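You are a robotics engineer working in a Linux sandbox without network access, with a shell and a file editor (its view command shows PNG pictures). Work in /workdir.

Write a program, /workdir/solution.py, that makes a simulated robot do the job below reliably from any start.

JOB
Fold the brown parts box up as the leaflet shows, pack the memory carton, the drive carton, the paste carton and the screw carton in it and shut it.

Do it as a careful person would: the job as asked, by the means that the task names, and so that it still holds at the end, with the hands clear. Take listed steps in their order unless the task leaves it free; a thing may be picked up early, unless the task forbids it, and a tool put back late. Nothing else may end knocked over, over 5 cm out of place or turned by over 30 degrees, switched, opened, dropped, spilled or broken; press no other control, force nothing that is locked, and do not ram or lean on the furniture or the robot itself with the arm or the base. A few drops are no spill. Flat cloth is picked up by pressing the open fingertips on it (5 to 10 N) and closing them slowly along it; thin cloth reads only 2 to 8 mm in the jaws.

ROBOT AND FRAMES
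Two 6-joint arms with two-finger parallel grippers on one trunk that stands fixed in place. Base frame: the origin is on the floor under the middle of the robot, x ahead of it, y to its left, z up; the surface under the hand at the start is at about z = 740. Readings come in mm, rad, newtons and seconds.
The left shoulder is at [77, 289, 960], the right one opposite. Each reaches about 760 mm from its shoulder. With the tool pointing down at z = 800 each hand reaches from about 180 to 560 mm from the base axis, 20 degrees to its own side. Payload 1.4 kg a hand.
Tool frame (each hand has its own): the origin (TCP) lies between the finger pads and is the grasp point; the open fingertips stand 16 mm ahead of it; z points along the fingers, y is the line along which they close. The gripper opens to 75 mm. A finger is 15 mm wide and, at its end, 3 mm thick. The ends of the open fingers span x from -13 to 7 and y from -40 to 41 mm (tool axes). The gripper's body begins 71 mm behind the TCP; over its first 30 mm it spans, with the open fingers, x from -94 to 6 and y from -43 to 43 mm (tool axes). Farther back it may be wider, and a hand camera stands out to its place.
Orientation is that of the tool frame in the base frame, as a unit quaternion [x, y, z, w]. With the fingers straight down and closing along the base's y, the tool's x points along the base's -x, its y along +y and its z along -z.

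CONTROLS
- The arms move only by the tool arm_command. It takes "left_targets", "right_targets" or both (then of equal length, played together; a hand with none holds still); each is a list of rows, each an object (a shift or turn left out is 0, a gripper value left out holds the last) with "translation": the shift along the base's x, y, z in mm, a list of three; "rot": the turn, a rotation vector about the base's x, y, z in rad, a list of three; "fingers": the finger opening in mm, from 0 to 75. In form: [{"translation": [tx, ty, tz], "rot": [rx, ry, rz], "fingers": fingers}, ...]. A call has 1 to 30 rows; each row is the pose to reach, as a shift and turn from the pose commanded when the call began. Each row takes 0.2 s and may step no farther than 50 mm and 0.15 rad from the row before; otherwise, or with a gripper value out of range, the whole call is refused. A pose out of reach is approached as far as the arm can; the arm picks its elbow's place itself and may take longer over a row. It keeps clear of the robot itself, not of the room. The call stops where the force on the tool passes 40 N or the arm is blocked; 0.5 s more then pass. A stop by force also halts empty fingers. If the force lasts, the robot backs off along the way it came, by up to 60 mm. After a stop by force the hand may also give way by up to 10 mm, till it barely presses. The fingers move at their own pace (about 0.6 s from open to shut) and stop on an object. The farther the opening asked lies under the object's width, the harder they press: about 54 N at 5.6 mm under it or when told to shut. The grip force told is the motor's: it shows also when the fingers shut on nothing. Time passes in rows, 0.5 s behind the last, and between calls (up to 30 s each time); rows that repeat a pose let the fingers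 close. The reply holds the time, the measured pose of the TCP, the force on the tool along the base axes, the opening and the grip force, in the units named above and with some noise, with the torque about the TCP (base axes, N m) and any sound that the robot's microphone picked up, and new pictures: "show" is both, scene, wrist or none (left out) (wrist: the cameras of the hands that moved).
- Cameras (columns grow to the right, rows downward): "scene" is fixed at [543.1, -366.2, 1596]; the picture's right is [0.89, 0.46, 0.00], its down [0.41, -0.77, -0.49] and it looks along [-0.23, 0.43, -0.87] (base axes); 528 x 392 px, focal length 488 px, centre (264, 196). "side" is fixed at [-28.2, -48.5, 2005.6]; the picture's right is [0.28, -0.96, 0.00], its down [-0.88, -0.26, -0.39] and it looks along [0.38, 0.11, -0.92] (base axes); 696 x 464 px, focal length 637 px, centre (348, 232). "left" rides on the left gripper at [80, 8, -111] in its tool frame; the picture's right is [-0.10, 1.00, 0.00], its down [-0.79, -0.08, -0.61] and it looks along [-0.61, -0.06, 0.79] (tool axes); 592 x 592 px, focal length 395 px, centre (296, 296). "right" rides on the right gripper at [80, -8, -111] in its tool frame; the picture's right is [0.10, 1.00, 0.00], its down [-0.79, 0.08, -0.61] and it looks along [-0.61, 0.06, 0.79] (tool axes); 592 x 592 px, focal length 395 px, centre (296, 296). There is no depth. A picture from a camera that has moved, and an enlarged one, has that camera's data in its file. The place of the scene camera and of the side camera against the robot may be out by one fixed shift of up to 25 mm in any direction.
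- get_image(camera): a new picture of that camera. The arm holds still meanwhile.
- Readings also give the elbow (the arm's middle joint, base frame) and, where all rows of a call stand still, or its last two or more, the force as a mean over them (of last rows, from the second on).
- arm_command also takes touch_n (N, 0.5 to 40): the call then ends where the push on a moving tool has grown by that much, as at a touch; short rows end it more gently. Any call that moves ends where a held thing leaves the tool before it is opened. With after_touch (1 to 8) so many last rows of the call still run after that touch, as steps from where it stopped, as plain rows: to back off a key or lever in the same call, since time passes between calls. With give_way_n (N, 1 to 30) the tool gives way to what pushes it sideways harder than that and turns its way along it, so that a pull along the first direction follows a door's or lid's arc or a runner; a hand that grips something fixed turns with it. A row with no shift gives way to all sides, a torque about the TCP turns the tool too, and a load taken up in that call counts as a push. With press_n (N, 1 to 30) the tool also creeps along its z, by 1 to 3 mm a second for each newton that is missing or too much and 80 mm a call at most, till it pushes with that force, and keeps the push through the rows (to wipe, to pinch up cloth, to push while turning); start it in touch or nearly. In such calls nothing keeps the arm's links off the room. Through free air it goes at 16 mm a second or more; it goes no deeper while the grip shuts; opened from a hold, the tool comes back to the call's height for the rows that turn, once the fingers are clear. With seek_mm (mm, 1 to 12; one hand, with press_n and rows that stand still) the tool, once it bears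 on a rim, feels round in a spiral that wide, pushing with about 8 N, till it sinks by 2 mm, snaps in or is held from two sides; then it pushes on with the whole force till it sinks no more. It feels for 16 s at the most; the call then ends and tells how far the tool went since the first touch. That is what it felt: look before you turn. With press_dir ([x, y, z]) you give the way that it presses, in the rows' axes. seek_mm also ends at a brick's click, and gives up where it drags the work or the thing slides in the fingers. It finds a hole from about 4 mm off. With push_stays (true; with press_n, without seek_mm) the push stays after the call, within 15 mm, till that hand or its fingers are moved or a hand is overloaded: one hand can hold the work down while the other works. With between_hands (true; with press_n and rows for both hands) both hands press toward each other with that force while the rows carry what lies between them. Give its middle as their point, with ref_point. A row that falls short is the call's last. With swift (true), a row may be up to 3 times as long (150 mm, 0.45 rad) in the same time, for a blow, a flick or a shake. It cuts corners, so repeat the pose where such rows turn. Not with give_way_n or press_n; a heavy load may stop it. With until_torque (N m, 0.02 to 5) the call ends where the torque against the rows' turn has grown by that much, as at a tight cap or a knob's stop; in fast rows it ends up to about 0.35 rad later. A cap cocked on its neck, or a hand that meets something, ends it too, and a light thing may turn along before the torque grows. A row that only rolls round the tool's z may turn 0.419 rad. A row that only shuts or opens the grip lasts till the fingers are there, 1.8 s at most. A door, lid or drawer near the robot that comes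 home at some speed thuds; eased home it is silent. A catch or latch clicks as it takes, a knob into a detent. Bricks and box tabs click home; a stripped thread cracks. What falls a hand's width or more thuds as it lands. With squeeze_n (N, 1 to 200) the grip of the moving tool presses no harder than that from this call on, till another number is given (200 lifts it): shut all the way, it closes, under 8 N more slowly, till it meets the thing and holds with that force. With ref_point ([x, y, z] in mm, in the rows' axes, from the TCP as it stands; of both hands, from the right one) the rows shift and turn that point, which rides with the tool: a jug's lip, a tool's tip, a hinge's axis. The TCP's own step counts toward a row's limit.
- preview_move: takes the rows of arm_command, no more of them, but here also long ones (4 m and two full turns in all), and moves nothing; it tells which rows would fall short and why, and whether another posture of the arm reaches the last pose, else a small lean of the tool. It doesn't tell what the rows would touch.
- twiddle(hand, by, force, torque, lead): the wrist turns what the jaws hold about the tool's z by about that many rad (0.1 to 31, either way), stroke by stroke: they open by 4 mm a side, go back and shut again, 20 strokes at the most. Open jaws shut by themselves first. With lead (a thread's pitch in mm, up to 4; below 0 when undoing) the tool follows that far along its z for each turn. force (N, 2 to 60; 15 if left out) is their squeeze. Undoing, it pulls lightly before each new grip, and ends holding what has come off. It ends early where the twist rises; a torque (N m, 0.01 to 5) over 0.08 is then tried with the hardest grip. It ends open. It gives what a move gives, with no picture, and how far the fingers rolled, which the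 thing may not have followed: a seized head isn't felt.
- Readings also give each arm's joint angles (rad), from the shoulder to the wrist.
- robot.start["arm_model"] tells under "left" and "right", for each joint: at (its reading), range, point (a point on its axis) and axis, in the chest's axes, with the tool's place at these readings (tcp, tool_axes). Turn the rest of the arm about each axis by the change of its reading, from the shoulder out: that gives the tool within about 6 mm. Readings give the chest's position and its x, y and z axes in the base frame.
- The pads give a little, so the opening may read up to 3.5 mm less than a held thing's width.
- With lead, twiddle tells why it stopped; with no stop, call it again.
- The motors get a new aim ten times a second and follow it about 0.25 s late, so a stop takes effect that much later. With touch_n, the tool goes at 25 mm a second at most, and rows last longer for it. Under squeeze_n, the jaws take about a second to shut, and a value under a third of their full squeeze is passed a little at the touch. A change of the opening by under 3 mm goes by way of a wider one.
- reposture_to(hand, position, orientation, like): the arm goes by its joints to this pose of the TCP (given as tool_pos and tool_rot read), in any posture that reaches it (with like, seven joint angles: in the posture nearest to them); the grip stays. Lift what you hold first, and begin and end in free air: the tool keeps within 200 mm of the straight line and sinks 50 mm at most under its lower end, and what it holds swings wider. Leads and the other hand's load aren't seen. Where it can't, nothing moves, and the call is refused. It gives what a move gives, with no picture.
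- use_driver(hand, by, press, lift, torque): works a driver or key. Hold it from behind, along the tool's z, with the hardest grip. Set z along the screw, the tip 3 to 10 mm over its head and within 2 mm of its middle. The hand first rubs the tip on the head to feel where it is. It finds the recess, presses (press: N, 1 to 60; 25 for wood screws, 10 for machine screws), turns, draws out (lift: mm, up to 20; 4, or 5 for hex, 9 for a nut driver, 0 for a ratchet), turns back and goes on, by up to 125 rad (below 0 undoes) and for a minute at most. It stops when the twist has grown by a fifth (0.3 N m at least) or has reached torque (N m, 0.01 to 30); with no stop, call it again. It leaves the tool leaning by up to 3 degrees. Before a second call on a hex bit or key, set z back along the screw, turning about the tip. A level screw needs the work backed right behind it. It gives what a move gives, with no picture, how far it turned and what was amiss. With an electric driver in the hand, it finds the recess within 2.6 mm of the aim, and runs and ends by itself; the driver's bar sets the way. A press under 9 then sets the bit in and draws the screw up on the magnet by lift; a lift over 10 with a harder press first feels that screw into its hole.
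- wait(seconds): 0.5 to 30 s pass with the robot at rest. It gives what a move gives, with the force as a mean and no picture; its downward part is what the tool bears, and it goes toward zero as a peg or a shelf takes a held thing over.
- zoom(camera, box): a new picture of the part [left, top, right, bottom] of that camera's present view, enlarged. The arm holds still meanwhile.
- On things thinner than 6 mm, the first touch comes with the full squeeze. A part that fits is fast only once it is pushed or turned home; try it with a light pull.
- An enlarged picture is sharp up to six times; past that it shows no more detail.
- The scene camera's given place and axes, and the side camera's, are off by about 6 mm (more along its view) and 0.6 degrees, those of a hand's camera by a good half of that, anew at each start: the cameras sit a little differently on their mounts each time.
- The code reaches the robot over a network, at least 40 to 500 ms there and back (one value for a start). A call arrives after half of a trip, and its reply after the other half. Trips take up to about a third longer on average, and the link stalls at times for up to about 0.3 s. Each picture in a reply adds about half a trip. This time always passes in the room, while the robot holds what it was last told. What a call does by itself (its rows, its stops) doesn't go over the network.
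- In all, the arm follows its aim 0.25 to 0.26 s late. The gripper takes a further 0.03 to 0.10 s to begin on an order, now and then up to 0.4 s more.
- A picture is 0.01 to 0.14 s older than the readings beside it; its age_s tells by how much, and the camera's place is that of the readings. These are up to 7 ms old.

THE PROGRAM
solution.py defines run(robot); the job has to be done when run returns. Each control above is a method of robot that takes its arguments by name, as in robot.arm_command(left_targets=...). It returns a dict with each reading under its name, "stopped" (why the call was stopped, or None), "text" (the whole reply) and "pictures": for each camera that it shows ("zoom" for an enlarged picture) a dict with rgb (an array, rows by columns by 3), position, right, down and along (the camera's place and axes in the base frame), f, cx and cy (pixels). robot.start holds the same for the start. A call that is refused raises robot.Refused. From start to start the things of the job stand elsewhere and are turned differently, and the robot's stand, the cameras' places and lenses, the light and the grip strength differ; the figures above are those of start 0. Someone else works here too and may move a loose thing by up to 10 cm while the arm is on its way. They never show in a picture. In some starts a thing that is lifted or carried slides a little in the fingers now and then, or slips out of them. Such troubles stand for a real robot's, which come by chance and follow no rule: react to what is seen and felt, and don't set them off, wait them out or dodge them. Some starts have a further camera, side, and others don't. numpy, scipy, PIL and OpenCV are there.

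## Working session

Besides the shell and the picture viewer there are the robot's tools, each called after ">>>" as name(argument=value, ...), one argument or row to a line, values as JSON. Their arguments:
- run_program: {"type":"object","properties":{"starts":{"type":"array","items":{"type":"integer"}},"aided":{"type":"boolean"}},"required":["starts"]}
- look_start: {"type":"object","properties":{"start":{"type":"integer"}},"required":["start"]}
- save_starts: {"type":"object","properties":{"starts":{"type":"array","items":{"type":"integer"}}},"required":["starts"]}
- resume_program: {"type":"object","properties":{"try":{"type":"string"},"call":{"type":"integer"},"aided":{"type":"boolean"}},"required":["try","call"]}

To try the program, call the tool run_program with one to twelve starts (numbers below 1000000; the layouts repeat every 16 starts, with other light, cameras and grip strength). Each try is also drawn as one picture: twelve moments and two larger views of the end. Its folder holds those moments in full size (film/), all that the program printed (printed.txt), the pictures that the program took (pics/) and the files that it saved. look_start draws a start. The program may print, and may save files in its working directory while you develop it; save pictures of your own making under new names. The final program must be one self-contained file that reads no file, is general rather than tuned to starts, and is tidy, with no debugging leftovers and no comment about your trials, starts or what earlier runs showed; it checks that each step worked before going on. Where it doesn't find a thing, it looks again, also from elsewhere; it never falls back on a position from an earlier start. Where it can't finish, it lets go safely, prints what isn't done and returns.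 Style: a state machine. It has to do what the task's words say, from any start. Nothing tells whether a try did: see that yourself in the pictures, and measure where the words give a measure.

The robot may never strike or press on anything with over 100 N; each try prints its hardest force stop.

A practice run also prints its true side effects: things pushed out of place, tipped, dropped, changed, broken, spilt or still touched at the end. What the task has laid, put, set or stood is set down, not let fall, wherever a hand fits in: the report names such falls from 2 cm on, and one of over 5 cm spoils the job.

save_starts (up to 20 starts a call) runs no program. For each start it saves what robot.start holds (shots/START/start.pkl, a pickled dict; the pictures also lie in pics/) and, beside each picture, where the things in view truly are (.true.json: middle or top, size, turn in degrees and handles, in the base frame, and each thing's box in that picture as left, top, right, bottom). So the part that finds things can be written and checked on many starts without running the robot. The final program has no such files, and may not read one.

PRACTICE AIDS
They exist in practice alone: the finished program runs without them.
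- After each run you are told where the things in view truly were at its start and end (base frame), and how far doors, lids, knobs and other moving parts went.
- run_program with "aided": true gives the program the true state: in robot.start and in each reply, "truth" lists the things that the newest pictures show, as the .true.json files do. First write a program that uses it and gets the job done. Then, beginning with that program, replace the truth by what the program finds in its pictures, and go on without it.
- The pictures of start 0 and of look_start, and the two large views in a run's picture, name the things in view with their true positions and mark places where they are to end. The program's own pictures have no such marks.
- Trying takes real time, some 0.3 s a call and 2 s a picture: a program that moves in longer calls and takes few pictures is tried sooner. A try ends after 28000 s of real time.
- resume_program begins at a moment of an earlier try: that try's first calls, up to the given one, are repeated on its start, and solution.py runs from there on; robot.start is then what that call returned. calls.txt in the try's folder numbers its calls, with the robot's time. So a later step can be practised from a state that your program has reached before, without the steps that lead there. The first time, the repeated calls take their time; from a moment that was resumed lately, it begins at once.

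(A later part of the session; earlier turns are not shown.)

```bash
cd /workdir && cat src/a_geometry.py src/b_arm.py
```

```text
"""Fold the brown parts box, pack the four cartons in it and shut it.

Lengths are in mm and angles in degrees, except joint angles and rotation vectors (rad).
A pose is a 4 x 4 matrix. "World" is the base frame with the table top at z = TABLE_Z.
"""
import math
import re
from collections import namedtuple
from contextlib import contextmanager, suppress
from functools import lru_cache, partial

import cv2
import numpy as np
from scipy.spatial import cKDTree
from scipy.spatial.transform import Rotation

TABLE_Z = 740.0
TIP = 16.0  # the fingertips stand this far ahead of the TCP
FINGERTIPS = (0.0, 0.0, TIP)
HANDS = ("left", "right")
OTHER = {"left": "right", "right": "left"}
X, Y, Z = np.eye(3)
DOWN = np.diag([-1.0, 1.0, -1.0])


class Trouble(Exception):
    """A step could not be done or did not have its effect."""


# ---------------------------------------------------------------- geometry

def vec(*values):
    return np.array(values, float)


def unit(v):
    v = np.asarray(v, float)
    return v / (np.linalg.norm(v, axis=-1, keepdims=True) + 1e-12)


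def sind(angle):
    return np.sin(np.radians(angle))


def cosd(angle):
    return np.cos(np.radians(angle))


def wrap(angle, period=360.0):
    return (angle + period / 2) % period - period / 2


def from_rotvec(v):
    return cv2.Rodrigues(np.array(v, float))[0]


def to_rotvec(rot):
    return Rotation.from_matrix(rot).as_rotvec()


def angle_of(m):
    return math.degrees(math.acos(max(-1.0, min(1.0, (np.trace(m[:3, :3]) - 1) / 2))))


def turn(axis, angle):
    return from_rotvec(unit(axis) * np.radians(angle))


def pose(position=(0, 0, 0), rot=np.eye(3)):
    m = np.eye(4)
    m[:3, :3] = rot
    m[:3, 3] = position
    return m


def inverse(m):
    return pose(-m[:3, :3].T @ m[:3, 3], m[:3, :3].T)


def apply(m, points):
    return np.asarray(points, float) @ m[:3, :3].T + m[:3, 3]


def about(point, rot):
    """The pose that turns space by rot about a point."""
    point = np.asarray(point, float)
    return pose(point - rot @ point, rot)


def nudge(six):
    """A pose from a shift and a rotation vector in degrees."""
    return pose(six[:3], from_rotvec(np.radians(six[3:6])))


def six_of(m):
    return np.r_[m[:3, 3], np.degrees(cv2.Rodrigues(m[:3, :3])[0].ravel())]


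def on_table(x, y, yaw):
    return pose((x, y, TABLE_Z), turn(Z, yaw))


def heading(v):
    return float(np.degrees(np.arctan2(v[1], v[0])))


def level(angle):
    """The level unit vector of a heading."""
    return vec(cosd(angle), sind(angle), 0)


def blend(a, b, share):
    rot = from_rotvec(share * to_rotvec(b[:3, :3] @ a[:3, :3].T)) @ a[:3, :3]
    return pose(a[:3, 3] + share * (b[:3, 3] - a[:3, 3]), rot)


def attitude(yaw, lean=0.0, toward=0.0):
    """Fingers down, turned by yaw, then leant so that they point toward a heading."""
    return turn(vec(sind(toward), -cosd(toward), 0), lean) @ turn(Z, yaw) @ DOWN


def astride(outward, camera, lean=0.0, inward=0.0):
    """Fingers that close along the heading outward, with the camera to its left (1) or right (-1).

    They point toward the camera's side by lean, and against the heading by inward.
    """
    return turn(level(outward + 90), inward) @ attitude(outward - 90 * camera, lean, outward + 90 * camera)


def tip_at(point, rot, spot=FINGERTIPS):
    """The tool pose that puts a spot of the tool (by default the fingertips) on a point."""
    return pose(np.asarray(point, float) - rot @ np.asarray(spot, float), rot)


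def block(xs, ys, zs):
    return np.array([(x, y, z) for x in xs for y in ys for z in zs], float)


def jacobian(function, x, step=0.01):
    value = function(x)
    return value, np.array([(function(x + step * e) - value) / step for e in np.eye(len(x))]).T


# ---------------------------------------------------------------- arms

class Arm:
    """Kinematics of one arm, and how its true pose differs from the one that it reads."""

    JOINTS = [0, 1, 3, 4, 5, 6]
    # Spread of the errors: joint offsets, base shift, camera mount, sag under the arm's weight.
    SPREAD = vec(0.7, 0.7, 0.7, 3, 3, 3, 20, 20, 12, 3, 3, 6, 0.4, 0.4, 0.4, 0.5, 0.5, 0.5)
    STIFFNESS = vec(350, 400, 330, 13, 13.5, 9)  # of the joints, N m / rad
    SHOULDER, UPPER, FORE, CRANK, WRIST = 20.0, 264.0, 252.3, 0.2402, 73.9
    HAND = vec(44.0, 0.0, 166.3)  # the TCP as seen from the middle of the wrist
    WALL = 412.0  # the wrist goes no farther left than this, where the room's wall may be near

    def __init__(self, side, start):
        model = start["arm_model"][side]
        points = np.array(model["point"]) + start["chest position"]
        self.side = side
        self.base = np.round(vec(*points[0, :2], points[1, 2]))
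        self.limits = np.array(model["range"])[self.JOINTS]
        self.errors = np.zeros(len(self.SPREAD))
        self.note(start)
        self.home = self.commanded = self.reading
        self.opening = self.width
        self.unsure = False  # a call that is cut short leaves the commanded pose a little in doubt
        self.mount = inverse(self.reading) @ camera_pose(start["pictures"][side])

    def note(self, reply):
        side = self.side
        self.reading = pose(reply[side + "_tool_pos"],
                            Rotation.from_quat(reply[side + "_tool_rot"]).as_matrix())
        self.force = np.array(reply[side + "_force"])
        self.width = reply[side + "_grip_width"]
        self.posture = list(reply[side + "_joint angles"])

    def skeleton(self, q):
        """The places of shoulder, elbow, wrist pitch and wrist, and the tool's pose."""
        out = vec(math.cos(q[0]), -math.sin(q[0]), 0)
        across = vec(-out[1], out[0], 0)
        pitch = q[1] + q[2] + q[3]
        points = [self.base + self.SHOULDER * out]
        for length, angle in ((self.UPPER, q[1]), (self.FORE, q[1] + q[2] - self.CRANK), (self.WRIST, pitch)):
            link = math.sin(angle) * out + math.cos(angle) * Z
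            points.append(points[-1] + length * link)
        x = math.cos(pitch) * out - math.sin(pitch) * Z
        y = math.sin(q[4]) * across + math.cos(q[4]) * link
        z = math.sin(q[4]) * link - math.cos(q[4]) * across
        rot = np.array([math.cos(q[5]) * x - math.sin(q[5]) * y, math.sin(q[5]) * x + math.cos(q[5]) * y, z]).T
        return np.array(points), pose(points[-1] + rot @ self.HAND, rot)

    def forward(self, q):
        return self.skeleton(q)[1]

    def joints(self, tool):
        """Joint angles for a tool pose; beyond its reach the arm is stretched out."""
        x, _, z = tool[:3, :3].T
        wrist = apply(tool, -self.HAND) - self.base
        out = unit(wrist * (1, 1, 0))
        pitch = math.atan2(z @ out, z[2]) % (2 * np.pi)
        ahead = wrist @ out - self.SHOULDER - self.WRIST * math.sin(pitch)
        up = wrist[2] - self.WRIST * math.cos(pitch)
        bend = (ahead ** 2 + up ** 2 - self.UPPER ** 2 - self.FORE ** 2) / (2 * self.UPPER * self.FORE)
        bend = math.acos(max(-1.0, min(1.0, bend)))
        lift = math.atan2(ahead, up) - math.atan2(self.FORE * math.sin(bend),
                                                  self.UPPER + self.FORE * math.cos(bend))
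        unrolled = math.cos(pitch) * out - math.sin(pitch) * Z
        return vec(-math.atan2(out[1], out[0]), lift, bend + self.CRANK, pitch - lift - bend - self.CRANK,
                   math.acos(max(-1.0, min(1.0, z[0] * out[1] - z[1] * out[0]))),
                   math.atan2(tool[:3, 1] @ unrolled, x @ unrolled))

    def offsets(self, q, errors):
        hand = (self.WRIST + 36 * math.sin(q[4])) * math.sin(q[1] + q[2] + q[3])
        fore = hand + self.FORE * math.sin(q[1] + q[2] - self.CRANK)
        levers = vec((fore + self.UPPER * math.sin(q[1])) / 400, fore / 300, hand / 150)
        return np.radians(errors[:6] + vec(0, *(errors[15:18] * levers), 0, 0))

    def true_pose(self, q, errors=None):
        """Where the tool truly is when the joints read q."""
        errors = self.errors if errors is None else errors
        return pose(errors[6:9]) @ self.forward(q + self.offsets(q, errors))

    def joints_for(self, target):
        """The joint readings that put the tool at a true pose."""
        q = self.joints(pose(-self.errors[6:9]) @ target)
        return q - self.offsets(q - np.radians(self.errors[:6]), self.errors)

    def room(self, target):
        """How far the joints stay from their ends at a true pose; below 0 it is out of reach."""
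        read = self.joints_for(target)
        both = np.array([read, read + self.offsets(read, self.errors)])
        return min((both - self.limits[:, 0]).min(), (self.limits[:, 1] - both).min(), both[:, 2].min() - 0.42,
                   (self.WALL - apply(target, -self.HAND)[1]) / 200)

    def slopes(self, q, spot):
        """How a spot of the tool moves with each joint."""
        return jacobian(lambda angles: apply(self.forward(angles), spot), q + self.offsets(q, self.errors), 1e-4)[1]

    def pushing(self, target, force, spot=FINGERTIPS):
        """The pose to ask for so that a spot of the tool, held up at target, pushes with a force."""
        q = self.joints_for(target)
        return self.true_pose(q + np.asarray(force, float) @ self.slopes(q, spot) / 1000 / self.STIFFNESS)

    @property
    def actual(self):
        return self.true_pose(self.joints(self.reading))

    @property
    def aim(self):
        return self.true_pose(self.joints(self.commanded))


class Rig:
    """Moves the hands through true poses and takes the pictures."""

    def __init__(self, robot):
        self.robot = robot
        self.arms = {side: Arm(side, robot.start) for side in HANDS}
        self.scene = robot.start["pictures"]["scene"]
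        self.clicks = 0

    def rows(self, ways, step, swing):
        """Cut ways into rows of (pose as read, opening). A waypoint is a pose, an opening or both."""
        arms = self.arms
        now = {side: (arms[side].aim, arms[side].opening) for side in ways}
        rows = {side: [] for side in ways}
        for index in range(max(map(len, ways.values()))):
            goals, count = {}, 1
            for side, way in ways.items():
                target, opening = now[side]
                point = way[index] if index < len(way) else ()
                for item in point if isinstance(point, tuple) else (point,):
                    if np.ndim(item):
                        target = item
                    else:
                        opening = float(item)
                goals[side] = target, opening
                change = inverse(now[side][0]) @ target
                count = max(count, np.linalg.norm(change[:3, 3]) / step, angle_of(change) / swing)
            count = math.ceil(count - 1e-6)
            for side, (target, opening) in goals.items():
                for k in range(1, count + 1):
                    between = blend(now[side][0], target, k / count)
                    if arms[side].room(between) < min(0.0, arms[side].room(now[side][0]) - 1e-3):
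                        raise Trouble(f"the {side} hand can't reach {np.round(target[:3, 3])}")
                    rows[side].append((arms[side].forward(arms[side].joints_for(between)), opening))
            now = goals
        return rows

    def move(self, ways, step=35.0, swing=7.5, rest=0, laden=False, **options):
        """Play the hands' ways together, and repeat the last row rest times.

        Card that springs off a finger ends a call as if a load were lost; unless the hand is
        laden, the move then goes on.
        """
        rows = self.rows(ways, step, swing)
        rows = {side: way + way[-1:] * rest for side, way in rows.items()}
        left = len(next(iter(rows.values())))
        standing = {side: (arm.commanded, arm.opening) for side, arm in self.arms.items()}
        while left:
            played, slipped = self.send({side: way[-left:][:30] for side, way in rows.items()}, options)
            left -= played
            if slipped and laden:
                raise Trouble("the load left the fingers")
            if slipped:
                left = max(left, 1)
                rows = {side: rows.get(side, [standing[side]] * left) for side in HANDS}

    def send(self, rows, options):
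        """One call. Returns how many rows were played, and whether something left the fingers."""
        call = dict(options)
        for side, way in rows.items():
            origin = self.arms[side].commanded
            call[side + "_targets"] = [
                {"translation": (target[:3, 3] - origin[:3, 3]).tolist(),
                 "rot": to_rotvec(target[:3, :3] @ origin[:3, :3].T).tolist(),
                 "fingers": float(np.clip(opening, 0, 75))} for target, opening in way]
        reply = self.robot.arm_command(**call)
        self.clicks += reply["text"].count("click")
        slip = re.search(r"row (\d+).*left the tool", reply["text"])
        whole = not reply["stopped"] and "out of reach" not in reply["text"]
        for side, arm in self.arms.items():
            before = arm.reading
            arm.note(reply)
            if side in rows:
                arm.commanded, arm.opening = rows[side][-1]
            if reply["stopped"] or (side in rows and not whole):
                arm.commanded, arm.unsure = arm.reading if side in rows else before, True
        if not (whole or slip):
            raise Trouble(f"a move of the {' and '.join(rows)} hand was cut short")
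        return min(len(way), int(slip[1]) if slip else 30), bool(slip)

    def settle(self, side):
        """In free air, make the commanded pose known again by naming it outright."""
        arm = self.arms[side]
        reply = self.robot.reposture_to(hand=side, position=arm.commanded[:3, 3].tolist(), like=arm.posture,
                                        orientation=Rotation.from_matrix(arm.commanded[:3, :3]).as_quat().tolist())
        arm.note(reply)
        arm.unsure = False

    def wait(self, seconds):
        reply = self.robot.wait(seconds=seconds)
        for arm in self.arms.values():
            arm.note(reply)

    def lift(self, side, height):
        """Ease off and go straight up from where the hand has got to."""
        now = self.arms[side].actual
        self.move({side: [now, self.raised(side, now, height)]}, step=12)

    def raised(self, side, low, height):
        """A pose that much higher, leant outward as far as the arm needs to reach it."""
        arm, high = self.arms[side], pose(height * Z) @ low
        axis = np.cross(high[:3, 3] - arm.base, Z)
        for lean in sorted(range(-24, 40, 3), key=abs):
            leant = about(apply(high, FINGERTIPS), turn(axis, lean)) @ high
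            if arm.room(leant) >= min(0.05, arm.room(low)):
                return leant
        return high

    def swing_way(self, side, begin, end):
        """Poses from one to another with the joints turning evenly, the tips no lower than the ends."""
        arm = self.arms[side]
        first, last = arm.joints_for(begin), arm.joints_for(end)
        lowest = min(apply(begin, FINGERTIPS)[2], apply(end, FINGERTIPS)[2])
        for count in range(1, 90):
            way = [arm.true_pose(q) for q in np.linspace(first, last, count + 1)]
            changes = [inverse(a) @ b for a, b in zip(way, way[1:])]
            if all(np.linalg.norm(c[:3, 3]) < 33 and angle_of(c) < 7.4 for c in changes):
                break
        raised = [pose(Z * max(0.0, lowest - apply(p, FINGERTIPS)[2])) @ p for p in way]
        return [a if arm.room(a) >= 0 else b for a, b in zip(raised, way)][1:]

    def travel(self, side, target, opening=None, height=75.0):
        """Rise to a height over the table, cross over and come down to a pose in free air."""
        arm = self.arms[side]
        begin, end = (self.raised(side, low, max(0.0, TABLE_Z + height - apply(low, FINGERTIPS)[2]))
                      for low in (arm.aim, target))
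        opening = arm.opening if opening is None else opening
        way = [begin] + [(p, opening) for p in self.swing_way(side, begin, end)] + [target]
        self.move({side: way})

    def hand_view(self, side):
        arm = self.arms[side]
        picture = self.robot.get_image(camera=side)["pictures"][side]
        arm.reading = camera_pose(picture) @ inverse(arm.mount)
        view = View(picture, arm.actual @ arm.mount @ nudge(arm.errors[9:15]), side)
        view.hide_robot(self.arms)
        return view

    def scene_view(self, centre, size):
        """An enlarged part of the scene camera's picture, size high around a point."""
        where, whole = camera_pose(self.scene), vec(*self.scene["rgb"].shape[1::-1])
        pixel, depth = View(self.scene, where).project(centre)
        half = whole / 2 * min(1.0, size * self.scene["f"] / depth / whole[1])
        pixel = np.clip(pixel, half, whole - half)
        box = [int(round(v)) for v in (*(pixel - half), *(pixel + half))]
        view = View(self.robot.zoom(camera="scene", box=box)["pictures"]["zoom"], where)
        view.hide_robot(self.arms)
        return view
```

```bash
cd /workdir && cat src/c_view.py src/d_box.py
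```

```text
# ---------------------------------------------------------------- pictures

def camera_pose(picture):
    axes = np.c_[picture["right"], picture["down"], picture["along"]]
    return pose(picture["position"], Rotation.from_matrix(axes).as_matrix())


def gripper_solids(width):
    """Convex pieces of a gripper in its tool frame; the last two are its motor and its camera."""
    sections = ((16, -5, 3), (-8, -28, 7), (-36, -56, 18), (-48, -94, 23), (-62, -94, 23))
    solids = []
    for sign in (-1, 1):
        rings = [block((back, 6.5), (sign * width / 2, sign * (width / 2 + thick)), (z,))
                 for z, back, thick in sections]
        solids += [np.r_[a, b] for a, b in zip(rings, rings[1:])]
    reach = max(43, width / 2 + 23)
    return solids + [block((-94, 6), (-reach, reach), (-66, -57)), block((-94, 6), (-43, 43), (-82, -62)),
                     block((-74, -15), (-29, 29), (-185, -82)), block((-15, 100), (-20, 20), (-130, -100))]


class View:
    """A picture with the true pose of its camera."""

    def __init__(self, picture, where, side=None):
        self.rgb = picture["rgb"]
        self.pose = where
        self.side = side
        self.f = picture["f"]
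        self.centre = vec(picture["cx"], picture["cy"]) - 0.5
        self.smooth = cv2.GaussianBlur(self.rgb.astype(np.float32), (0, 0), 0.7)
        red, _, blue = cv2.split(self.smooth)
        self.brown = (red - blue) / (red + blue + 20)
        self.clear = np.ones(self.rgb.shape[:2], np.uint8)

    def project(self, points):
        """Pixels and depths of world points."""
        return self.project_local(apply(inverse(self.pose), points))

    def project_local(self, points):
        depth = points[..., 2]
        return self.centre + self.f * points[..., :2] / np.maximum(depth, 5.0)[..., None], depth

    def on_level(self, pixels, z):
        """The world points at height z that these pixels show."""
        pixels = (np.asarray(pixels, float) - self.centre) / self.f
        rays = np.concatenate([pixels, np.ones_like(pixels[..., :1])], -1) @ self.pose[:3, :3].T
        return self.pose[:3, 3] + rays * ((z - self.pose[2, 3]) / np.minimum(rays[..., 2:], -1e-3))

    def hide_robot(self, arms):
        """Mark the pixels that the arms cover."""
        for side, arm in arms.items():
            own, tool = side == self.side, arm.actual
            solids = [apply(tool, solid) for solid in gripper_solids(arm.width)]
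            if own:
                solids = solids[:-2]
            else:
                joints = arm.skeleton(arm.joints(tool))[0]
                ball = block((-32, 32), (-32, 32), (-32, 32))
                solids += [np.r_[a + ball, b + ball] for a, b in zip(joints, joints[1:])]
            for solid in solids:
                pixels, depth = self.project(solid)
                if (depth > 15).sum() > 2:
                    hull = cv2.convexHull(np.clip(pixels[depth > 15], -9000, 9000).astype(np.int32))
                    cv2.fillConvexPoly(self.clear, hull, 0)
                    rim = (4 if own else 8) * self.f / max(depth.mean(), 100)
                    cv2.polylines(self.clear, [hull], True, 0, int(rim) + 1)

    @staticmethod
    def sample(image, pixels, border=cv2.BORDER_REPLICATE):
        grid = np.asarray(pixels, np.float32)
        flat = grid.reshape(len(grid), -1, 2)
        values = cv2.remap(image, flat[..., 0], flat[..., 1], cv2.INTER_LINEAR, borderMode=border)
        return values.reshape(grid.shape[:-1] + image.shape[2:])

    def shows(self, points):
        pixels, depth = self.project(points)
        return (depth > 25) & (self.sample(self.clear, pixels, cv2.BORDER_CONSTANT) > 0)

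    def from_above(self, image, xs, ys, z):
        """An image laid out on a level grid (rows along y), and where the grid is in view."""
        grid = np.stack([*np.meshgrid(xs, ys), np.full((len(ys), len(xs)), z)], -1)
        return self.sample(image, self.project(grid)[0]), self.shows(grid)


# ---------------------------------------------------------------- the box

CARD = 3.0  # thickness of the board


def mirrored(half):
    return half + [(-u, v) for u, v in reversed(half)]


def die_cut():
    """The panels as name: (parent, point on the crease, axis that folds it up, outline).

    The box frame has its origin under the middle of the floor, x toward the right side and
    y toward the lid.
    """
    panels = {
        "floor": (None, None, None, mirrored([(86.7, -71.5), (86.7, 71.5)])),
        "front wall": ("floor", (0, -71.5), -X, mirrored([(86.2, -120.5), (86.2, -71.5)])),
        "wall top": ("front wall", (0, -120.5), -X, mirrored([(82.5, -127.5), (82.5, -120.5)])),
        "inner wall": ("wall top", (0, -127.5), -X, mirrored(
            [(29, -172.7), (31, -175.8), (63, -175.8), (65, -172.7), (80.5, -172.7), (82.5, -127.5)])),
        "back wall": ("floor", (0, 71.5), X, mirrored([(86.4, 71.5), (86.4, 121)])),
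        "lid": ("back wall", (0, 121), X, mirrored([(81.5, 121), (81.5, 253)])),
        "lid flap": ("lid", (0, 253), X, mirrored([(76.5, 253), (65.5, 294)])),
    }
    for side, s in (("left", -1), ("right", 1)):
        ear = [(89.5, 68), (134, 68), (134, 104.5), (123.5, 125), (89.5, 125)]
        wing = [(81.5, 128), (92, 131), (101, 138.5), (113, 153), (122.5, 173), (122.5, 231), (81.5, 246)]
        for name, parent, crease, axis, outline in (
                ("side", "floor", (86.7, 0), -s * Y, [(86.7, -68), (135.5, -68), (135.5, 68), (86.7, 68)]),
                ("front ear", side + " side", (0, -68), -X, [(u, -v) for u, v in reversed(ear)]),
                ("back ear", side + " side", (0, 68), X, ear),
                ("lid wing", "lid", (81.5, 0), -s * Y, wing)):
            panels[f"{side} {name}"] = (parent, (s * crease[0], crease[1]), axis,
                                        [(s * u, v) for u, v in outline[::s]])
    return panels


PANELS = die_cut()
ROLLED = {"front wall": 90.0, "wall top": 81.0, "inner wall": 98.0}
SLOTS = [[(a, -62), (b, -62), (b, -66.5), (a, -66.5)] for a, b in ((29, 65.5), (-65.5, -29))]


def borne_by(name):
    """A panel and all those that hang on it."""
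    return [name] + [other for child, panel in PANELS.items() if panel[0] == name for other in borne_by(child)]


def cut_edges(spacing=4.0):
    """Points along the blank's cut edges: place, outward normal and panel of each."""
    points, normals, owners = [], [], []
    for name, (_, _, _, outline) in PANELS.items():
        creases = [(vec(*at), axis[:2]) for other, (parent, at, axis, _) in PANELS.items()
                   if parent and name in (other, parent)]
        for ring in [outline] + (SLOTS if name == "floor" else []):
            for a, b in zip(np.array(ring, float), np.roll(np.array(ring, float), -1, 0)):
                length, along = np.linalg.norm(b - a), unit(b - a)
                out = vec(along[1], -along[0])
                if length < 8 or any(abs(out @ axis) + abs((a - at) @ out) < 0.01 for at, axis in creases):
                    continue
                for distance in np.linspace(3, length - 3, max(2, int(length / spacing))):
                    points.append((*(a + distance * along), 0))
                    normals.append((*out, 0))
                    owners.append(name)
    return np.array(points), np.array(normals), np.array(owners)


EDGE_POINTS, EDGE_NORMALS, EDGE_OWNERS = cut_edges()


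def panel_poses(angles):
    """For each panel, the pose that takes its points on the flat blank into the box frame."""
    poses = {"floor": np.eye(4)}
    for name, (parent, crease, axis, _) in PANELS.items():
        if parent:
            fold = from_rotvec(axis * np.radians(angles.get(name, 0.0)))
            poses[name] = poses[parent] @ about((*crease, CARD / 2), fold)
    return poses


def panel_map():
    """A picture of the flat blank, at two cells to the mm, that holds each panel's number."""
    picture = np.full((1024, 600), -1, np.int8)
    for number, (_, _, _, outline) in enumerate(PANELS.values()):
        cv2.fillPoly(picture, [np.round(2 * np.array(outline) + (300, 400)).astype(np.int32)], number)
    return picture


PANEL_MAP = panel_map()


def panel_at(points):
    """The numbers of the panels under points of the flat blank, or -1."""
    return PANEL_MAP[np.clip(2 * points[..., 1] + 400.5, 0, 1023).astype(int),
                     np.clip(2 * points[..., 0] + 300.5, 0, 599).astype(int)]


def on_panel(name, points):
    return panel_at(points) == list(PANELS).index(name)


class Box:
    """Where the box is (x, y, yaw), and how far each of its creases is bent."""

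    def __init__(self):
        self.place = None
        self.bench = None  # where it has to be for the present work
        self.angles = {name: 0.0 for name in PANELS if name != "floor"}
        self.loose = set()  # the panels that may have moved since they lay flat
        self.locked = False

    @property
    def pose(self):
        return on_table(*self.place)

    @property
    def curl(self):
        """How far the inner wall is turned against the front wall."""
        return self.angles["wall top"] + self.angles["inner wall"]

    def lock(self):
        """With the tabs in their slots, the front wall and the sides can't move any more."""
        fixed = {name: 90.0 for name in PANELS if "front" in name or "side" in name}
        fixed.update(ROLLED)
        self.angles.update(fixed)
        self.loose -= set(fixed)
        self.locked = True

    def corners(self):
        """For each panel, the corners of its outline in the box frame."""
        return {name: apply(panel, [(u, v, CARD / 2) for u, v in PANELS[name][3]])
                for name, panel in panel_poses(self.angles).items()}

    def cloud(self):
        """Points all over the panels, in the box frame."""
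        flat = block(np.arange(-135, 136, 3), np.arange(-174, 295, 3), (CARD / 2,))
        return np.concatenate([apply(panel, flat[on_panel(name, flat)]) for name, panel in panel_poses(self.angles).items()])

    def has(self, place):
        """Whether a place on the table is on the box's floor."""
        return bool(on_panel("floor", apply(inverse(self.pose), (*place[:2], TABLE_Z))))

    def is_at_bench(self, slack=1.0):
        return bool((np.abs(self.place - self.bench) < slack * vec(6, 9, 3)).all())

    def clearance(self, side):
        """The height at which a hand passes over the box. The right one stays in front of the lid."""
        return max(75.0, *(corners[:, 2].max() + 24 for name, corners in self.corners().items()
                           if side == "left" or "lid" not in name))


def match_blank(view, centre, reach, yaws, cell=4.0):
    """Where the flat blank's outline fits a picture best: (score, x, y, yaw)."""
    half = int(330 / cell)
    span = np.arange(-half - int(reach / cell), half + int(reach / cell) + 1) * cell
    brown, seen = view.from_above(view.brown, centre[0] + span, centre[1] + span, TABLE_Z + CARD)
    brown = cv2.GaussianBlur(np.clip(brown, -0.1, 0.3), (0, 0), 1.5)
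    seen = cv2.erode(seen.astype(np.uint8), np.ones((5, 5), np.uint8))
    slope = np.dstack([cv2.Sobel(brown, cv2.CV_32F, 1, 0), cv2.Sobel(brown, cv2.CV_32F, 0, 1)])
    slope *= seen[..., None]
    best = (-np.inf,)
    for yaw in yaws:
        shape = np.zeros((2 * half + 1,) * 2, np.float32)
        for _, _, _, outline in PANELS.values():
            corners = np.array(outline) @ turn(Z, yaw)[:2, :2].T / cell + half
            cv2.fillPoly(shape, [np.round(corners).astype(np.int32)], 1.0)
        pattern = np.dstack([cv2.Sobel(shape, cv2.CV_32F, 1, 0), cv2.Sobel(shape, cv2.CV_32F, 0, 1)])
        _, score, _, (column, row) = cv2.minMaxLoc(cv2.matchTemplate(slope, pattern, cv2.TM_CCORR))
        best = max(best, (score, centre[0] + span[column + half], centre[1] + span[row + half], yaw))
    return best


def sight_blank(view, guess, searches=(24, 16, 12, 8, 6, 4, 4)):
    """Fit the flat blank's edges. Returns its pose in the camera's frame, the weight matrix of
    that pose (for a nudge of the camera) and how many edge points agree with it."""
    seen = inverse(view.pose) @ guess
    for search in searches:
        points = EDGE_POINTS.copy()
        points[((inverse(seen)[:3, 3] - points) * EDGE_NORMALS).sum(1) < 0, 2] = CARD
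        local = apply(seen, points)
        pixels, depth = view.project_local(local)
        along = view.project_local(apply(seen, points + np.cross(EDGE_NORMALS, Z)))[0] - pixels
        across = unit(np.c_[along[:, 1], -along[:, 0]])
        steps = np.arange(-search - 1, search + 1.1, 0.5)
        profile = view.sample(view.brown, pixels[:, None] + steps[:, None] * across[:, None])
        drop, steps = profile[:, :-4] - profile[:, 4:], steps[2:-2]
        pick = (drop * (1 - 0.4 * np.abs(steps) / search)).argmax(1)
        found = pixels + across * steps[pick, None]
        use = ((depth > 30) & (drop[np.arange(len(pick)), pick] > 0.06)
               & (view.sample(view.clear, found, cv2.BORDER_CONSTANT) > 0))
        if use.sum() < 20:
            return seen, np.zeros((6, 6)), 0

        def misses(six):
            moved = view.project_local(apply(nudge(six), local[use]))[0]
            return ((moved - found[use]) * across[use]).sum(1)

        six = np.zeros(6)
        for _ in range(5):
            miss, slope = jacobian(misses, six)
            weighted = slope.T / (1 + (6 * miss / search) ** 2)
            six -= np.linalg.solve(weighted @ slope + 0.02 * np.eye(6), weighted @ miss)
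        seen = nudge(six) @ seen
    good = np.abs(miss) < 1.2
    spread = 4 * np.linalg.inv(slope[good].T @ slope[good] + 1e-4 * np.eye(6))
    spread += np.diag(vec(0.8, 0.8, 0.8, 0.2, 0.2, 0.2) ** 2)
    return seen, np.linalg.cholesky(np.linalg.inv(spread)).T, int(good.sum())


def finger_peaks(width):
    """The points of the two fingers that stand highest in the hand's picture."""
    return block((4.5,), (-width / 2 - 2, width / 2 + 2), (17.0,))


def sight_fingers(arm, views):
    """The rays to the open fingers' peaks, which stay dark in all pictures, or None."""
    light = np.max([view.smooth[..., 0] for view in views], axis=0)
    view, peaks = views[0], []
    expected = view.project_local(apply(inverse(arm.mount), finger_peaks(arm.width)))[0]
    for pixel in expected:
        corner = np.round(pixel - (45, 40)).astype(int)
        patch = light[corner[1]:corner[1] + 85, corner[0]:corner[0] + 90]
        behind, finger = np.median(patch[:40]), np.percentile(patch[-12:], 6)
        dark = (patch < 0.45 * behind + 0.55 * finger).astype(np.uint8)
        _, labels, stats, _ = cv2.connectedComponentsWithStats(dark)
        if behind < 1.4 * finger or len(stats) < 2:
            return None
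        rows, columns = np.nonzero(labels == 1 + stats[1:, cv2.CC_STAT_AREA].argmax())
        peaks.append(corner + vec(columns[rows <= rows.min() + 2].mean(), rows.min() - 0.5))
    shifts = peaks - expected
    if np.abs(shifts).max() > 34 or (np.abs(shifts[0] - shifts[1]) > (36, 7)).any():
        return None
    return (peaks - view.centre) / view.f


def calibrate(arms, sightings, fingers, place):
    """Find both arms' errors from what the hands saw. Returns the flat blank's place, and how
    far each sighting is from agreeing with it."""
    count = len(Arm.SPREAD)

    def split(x):
        return {side: x[3 + i * count:3 + (i + 1) * count] * Arm.SPREAD for i, side in enumerate(HANDS)}

    def misses(x):
        errors, blank, out = split(x), on_table(*x[:3]), [x[3:], (x[:3] - place) / 100]
        for side, arm in arms.items():
            out.append((arm.true_pose(arm.joints(arm.home), errors[side]) - arm.home)[:3, 3] / 5)
        for side, width, rays in fingers:
            peaks = apply(inverse(arms[side].mount @ nudge(errors[side][9:15])), finger_peaks(width))
            out.append((peaks[:, :2] / peaks[:, 2:] - rays).ravel() / vec(0.002, 0.005, 0.002, 0.005))
        for side, q, seen, weight in sightings:
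            arm, error = arms[side], errors[side]
            gap = inverse(arm.true_pose(q, error) @ arm.mount @ nudge(error[9:15])) @ blank @ inverse(seen)
            out.append(weight @ six_of(gap))
        return np.concatenate(out)

    x = np.concatenate([place] + [arms[side].errors / Arm.SPREAD for side in HANDS])
    first = len(x) + 6 + 4 * len(fingers)
    for tolerance in (100, 10, 4, 4):
        miss, slope = jacobian(misses, x)
        size = np.linalg.norm(miss[first:].reshape(-1, 6), axis=1)
        weighted = slope.T * np.r_[np.ones(first), np.repeat(1 / (1 + (size / tolerance) ** 2), 6)]
        x = x - np.linalg.solve(weighted @ slope, weighted @ miss)
    for side, errors in split(x).items():
        arms[side].errors = errors
    return x[:3], size
```

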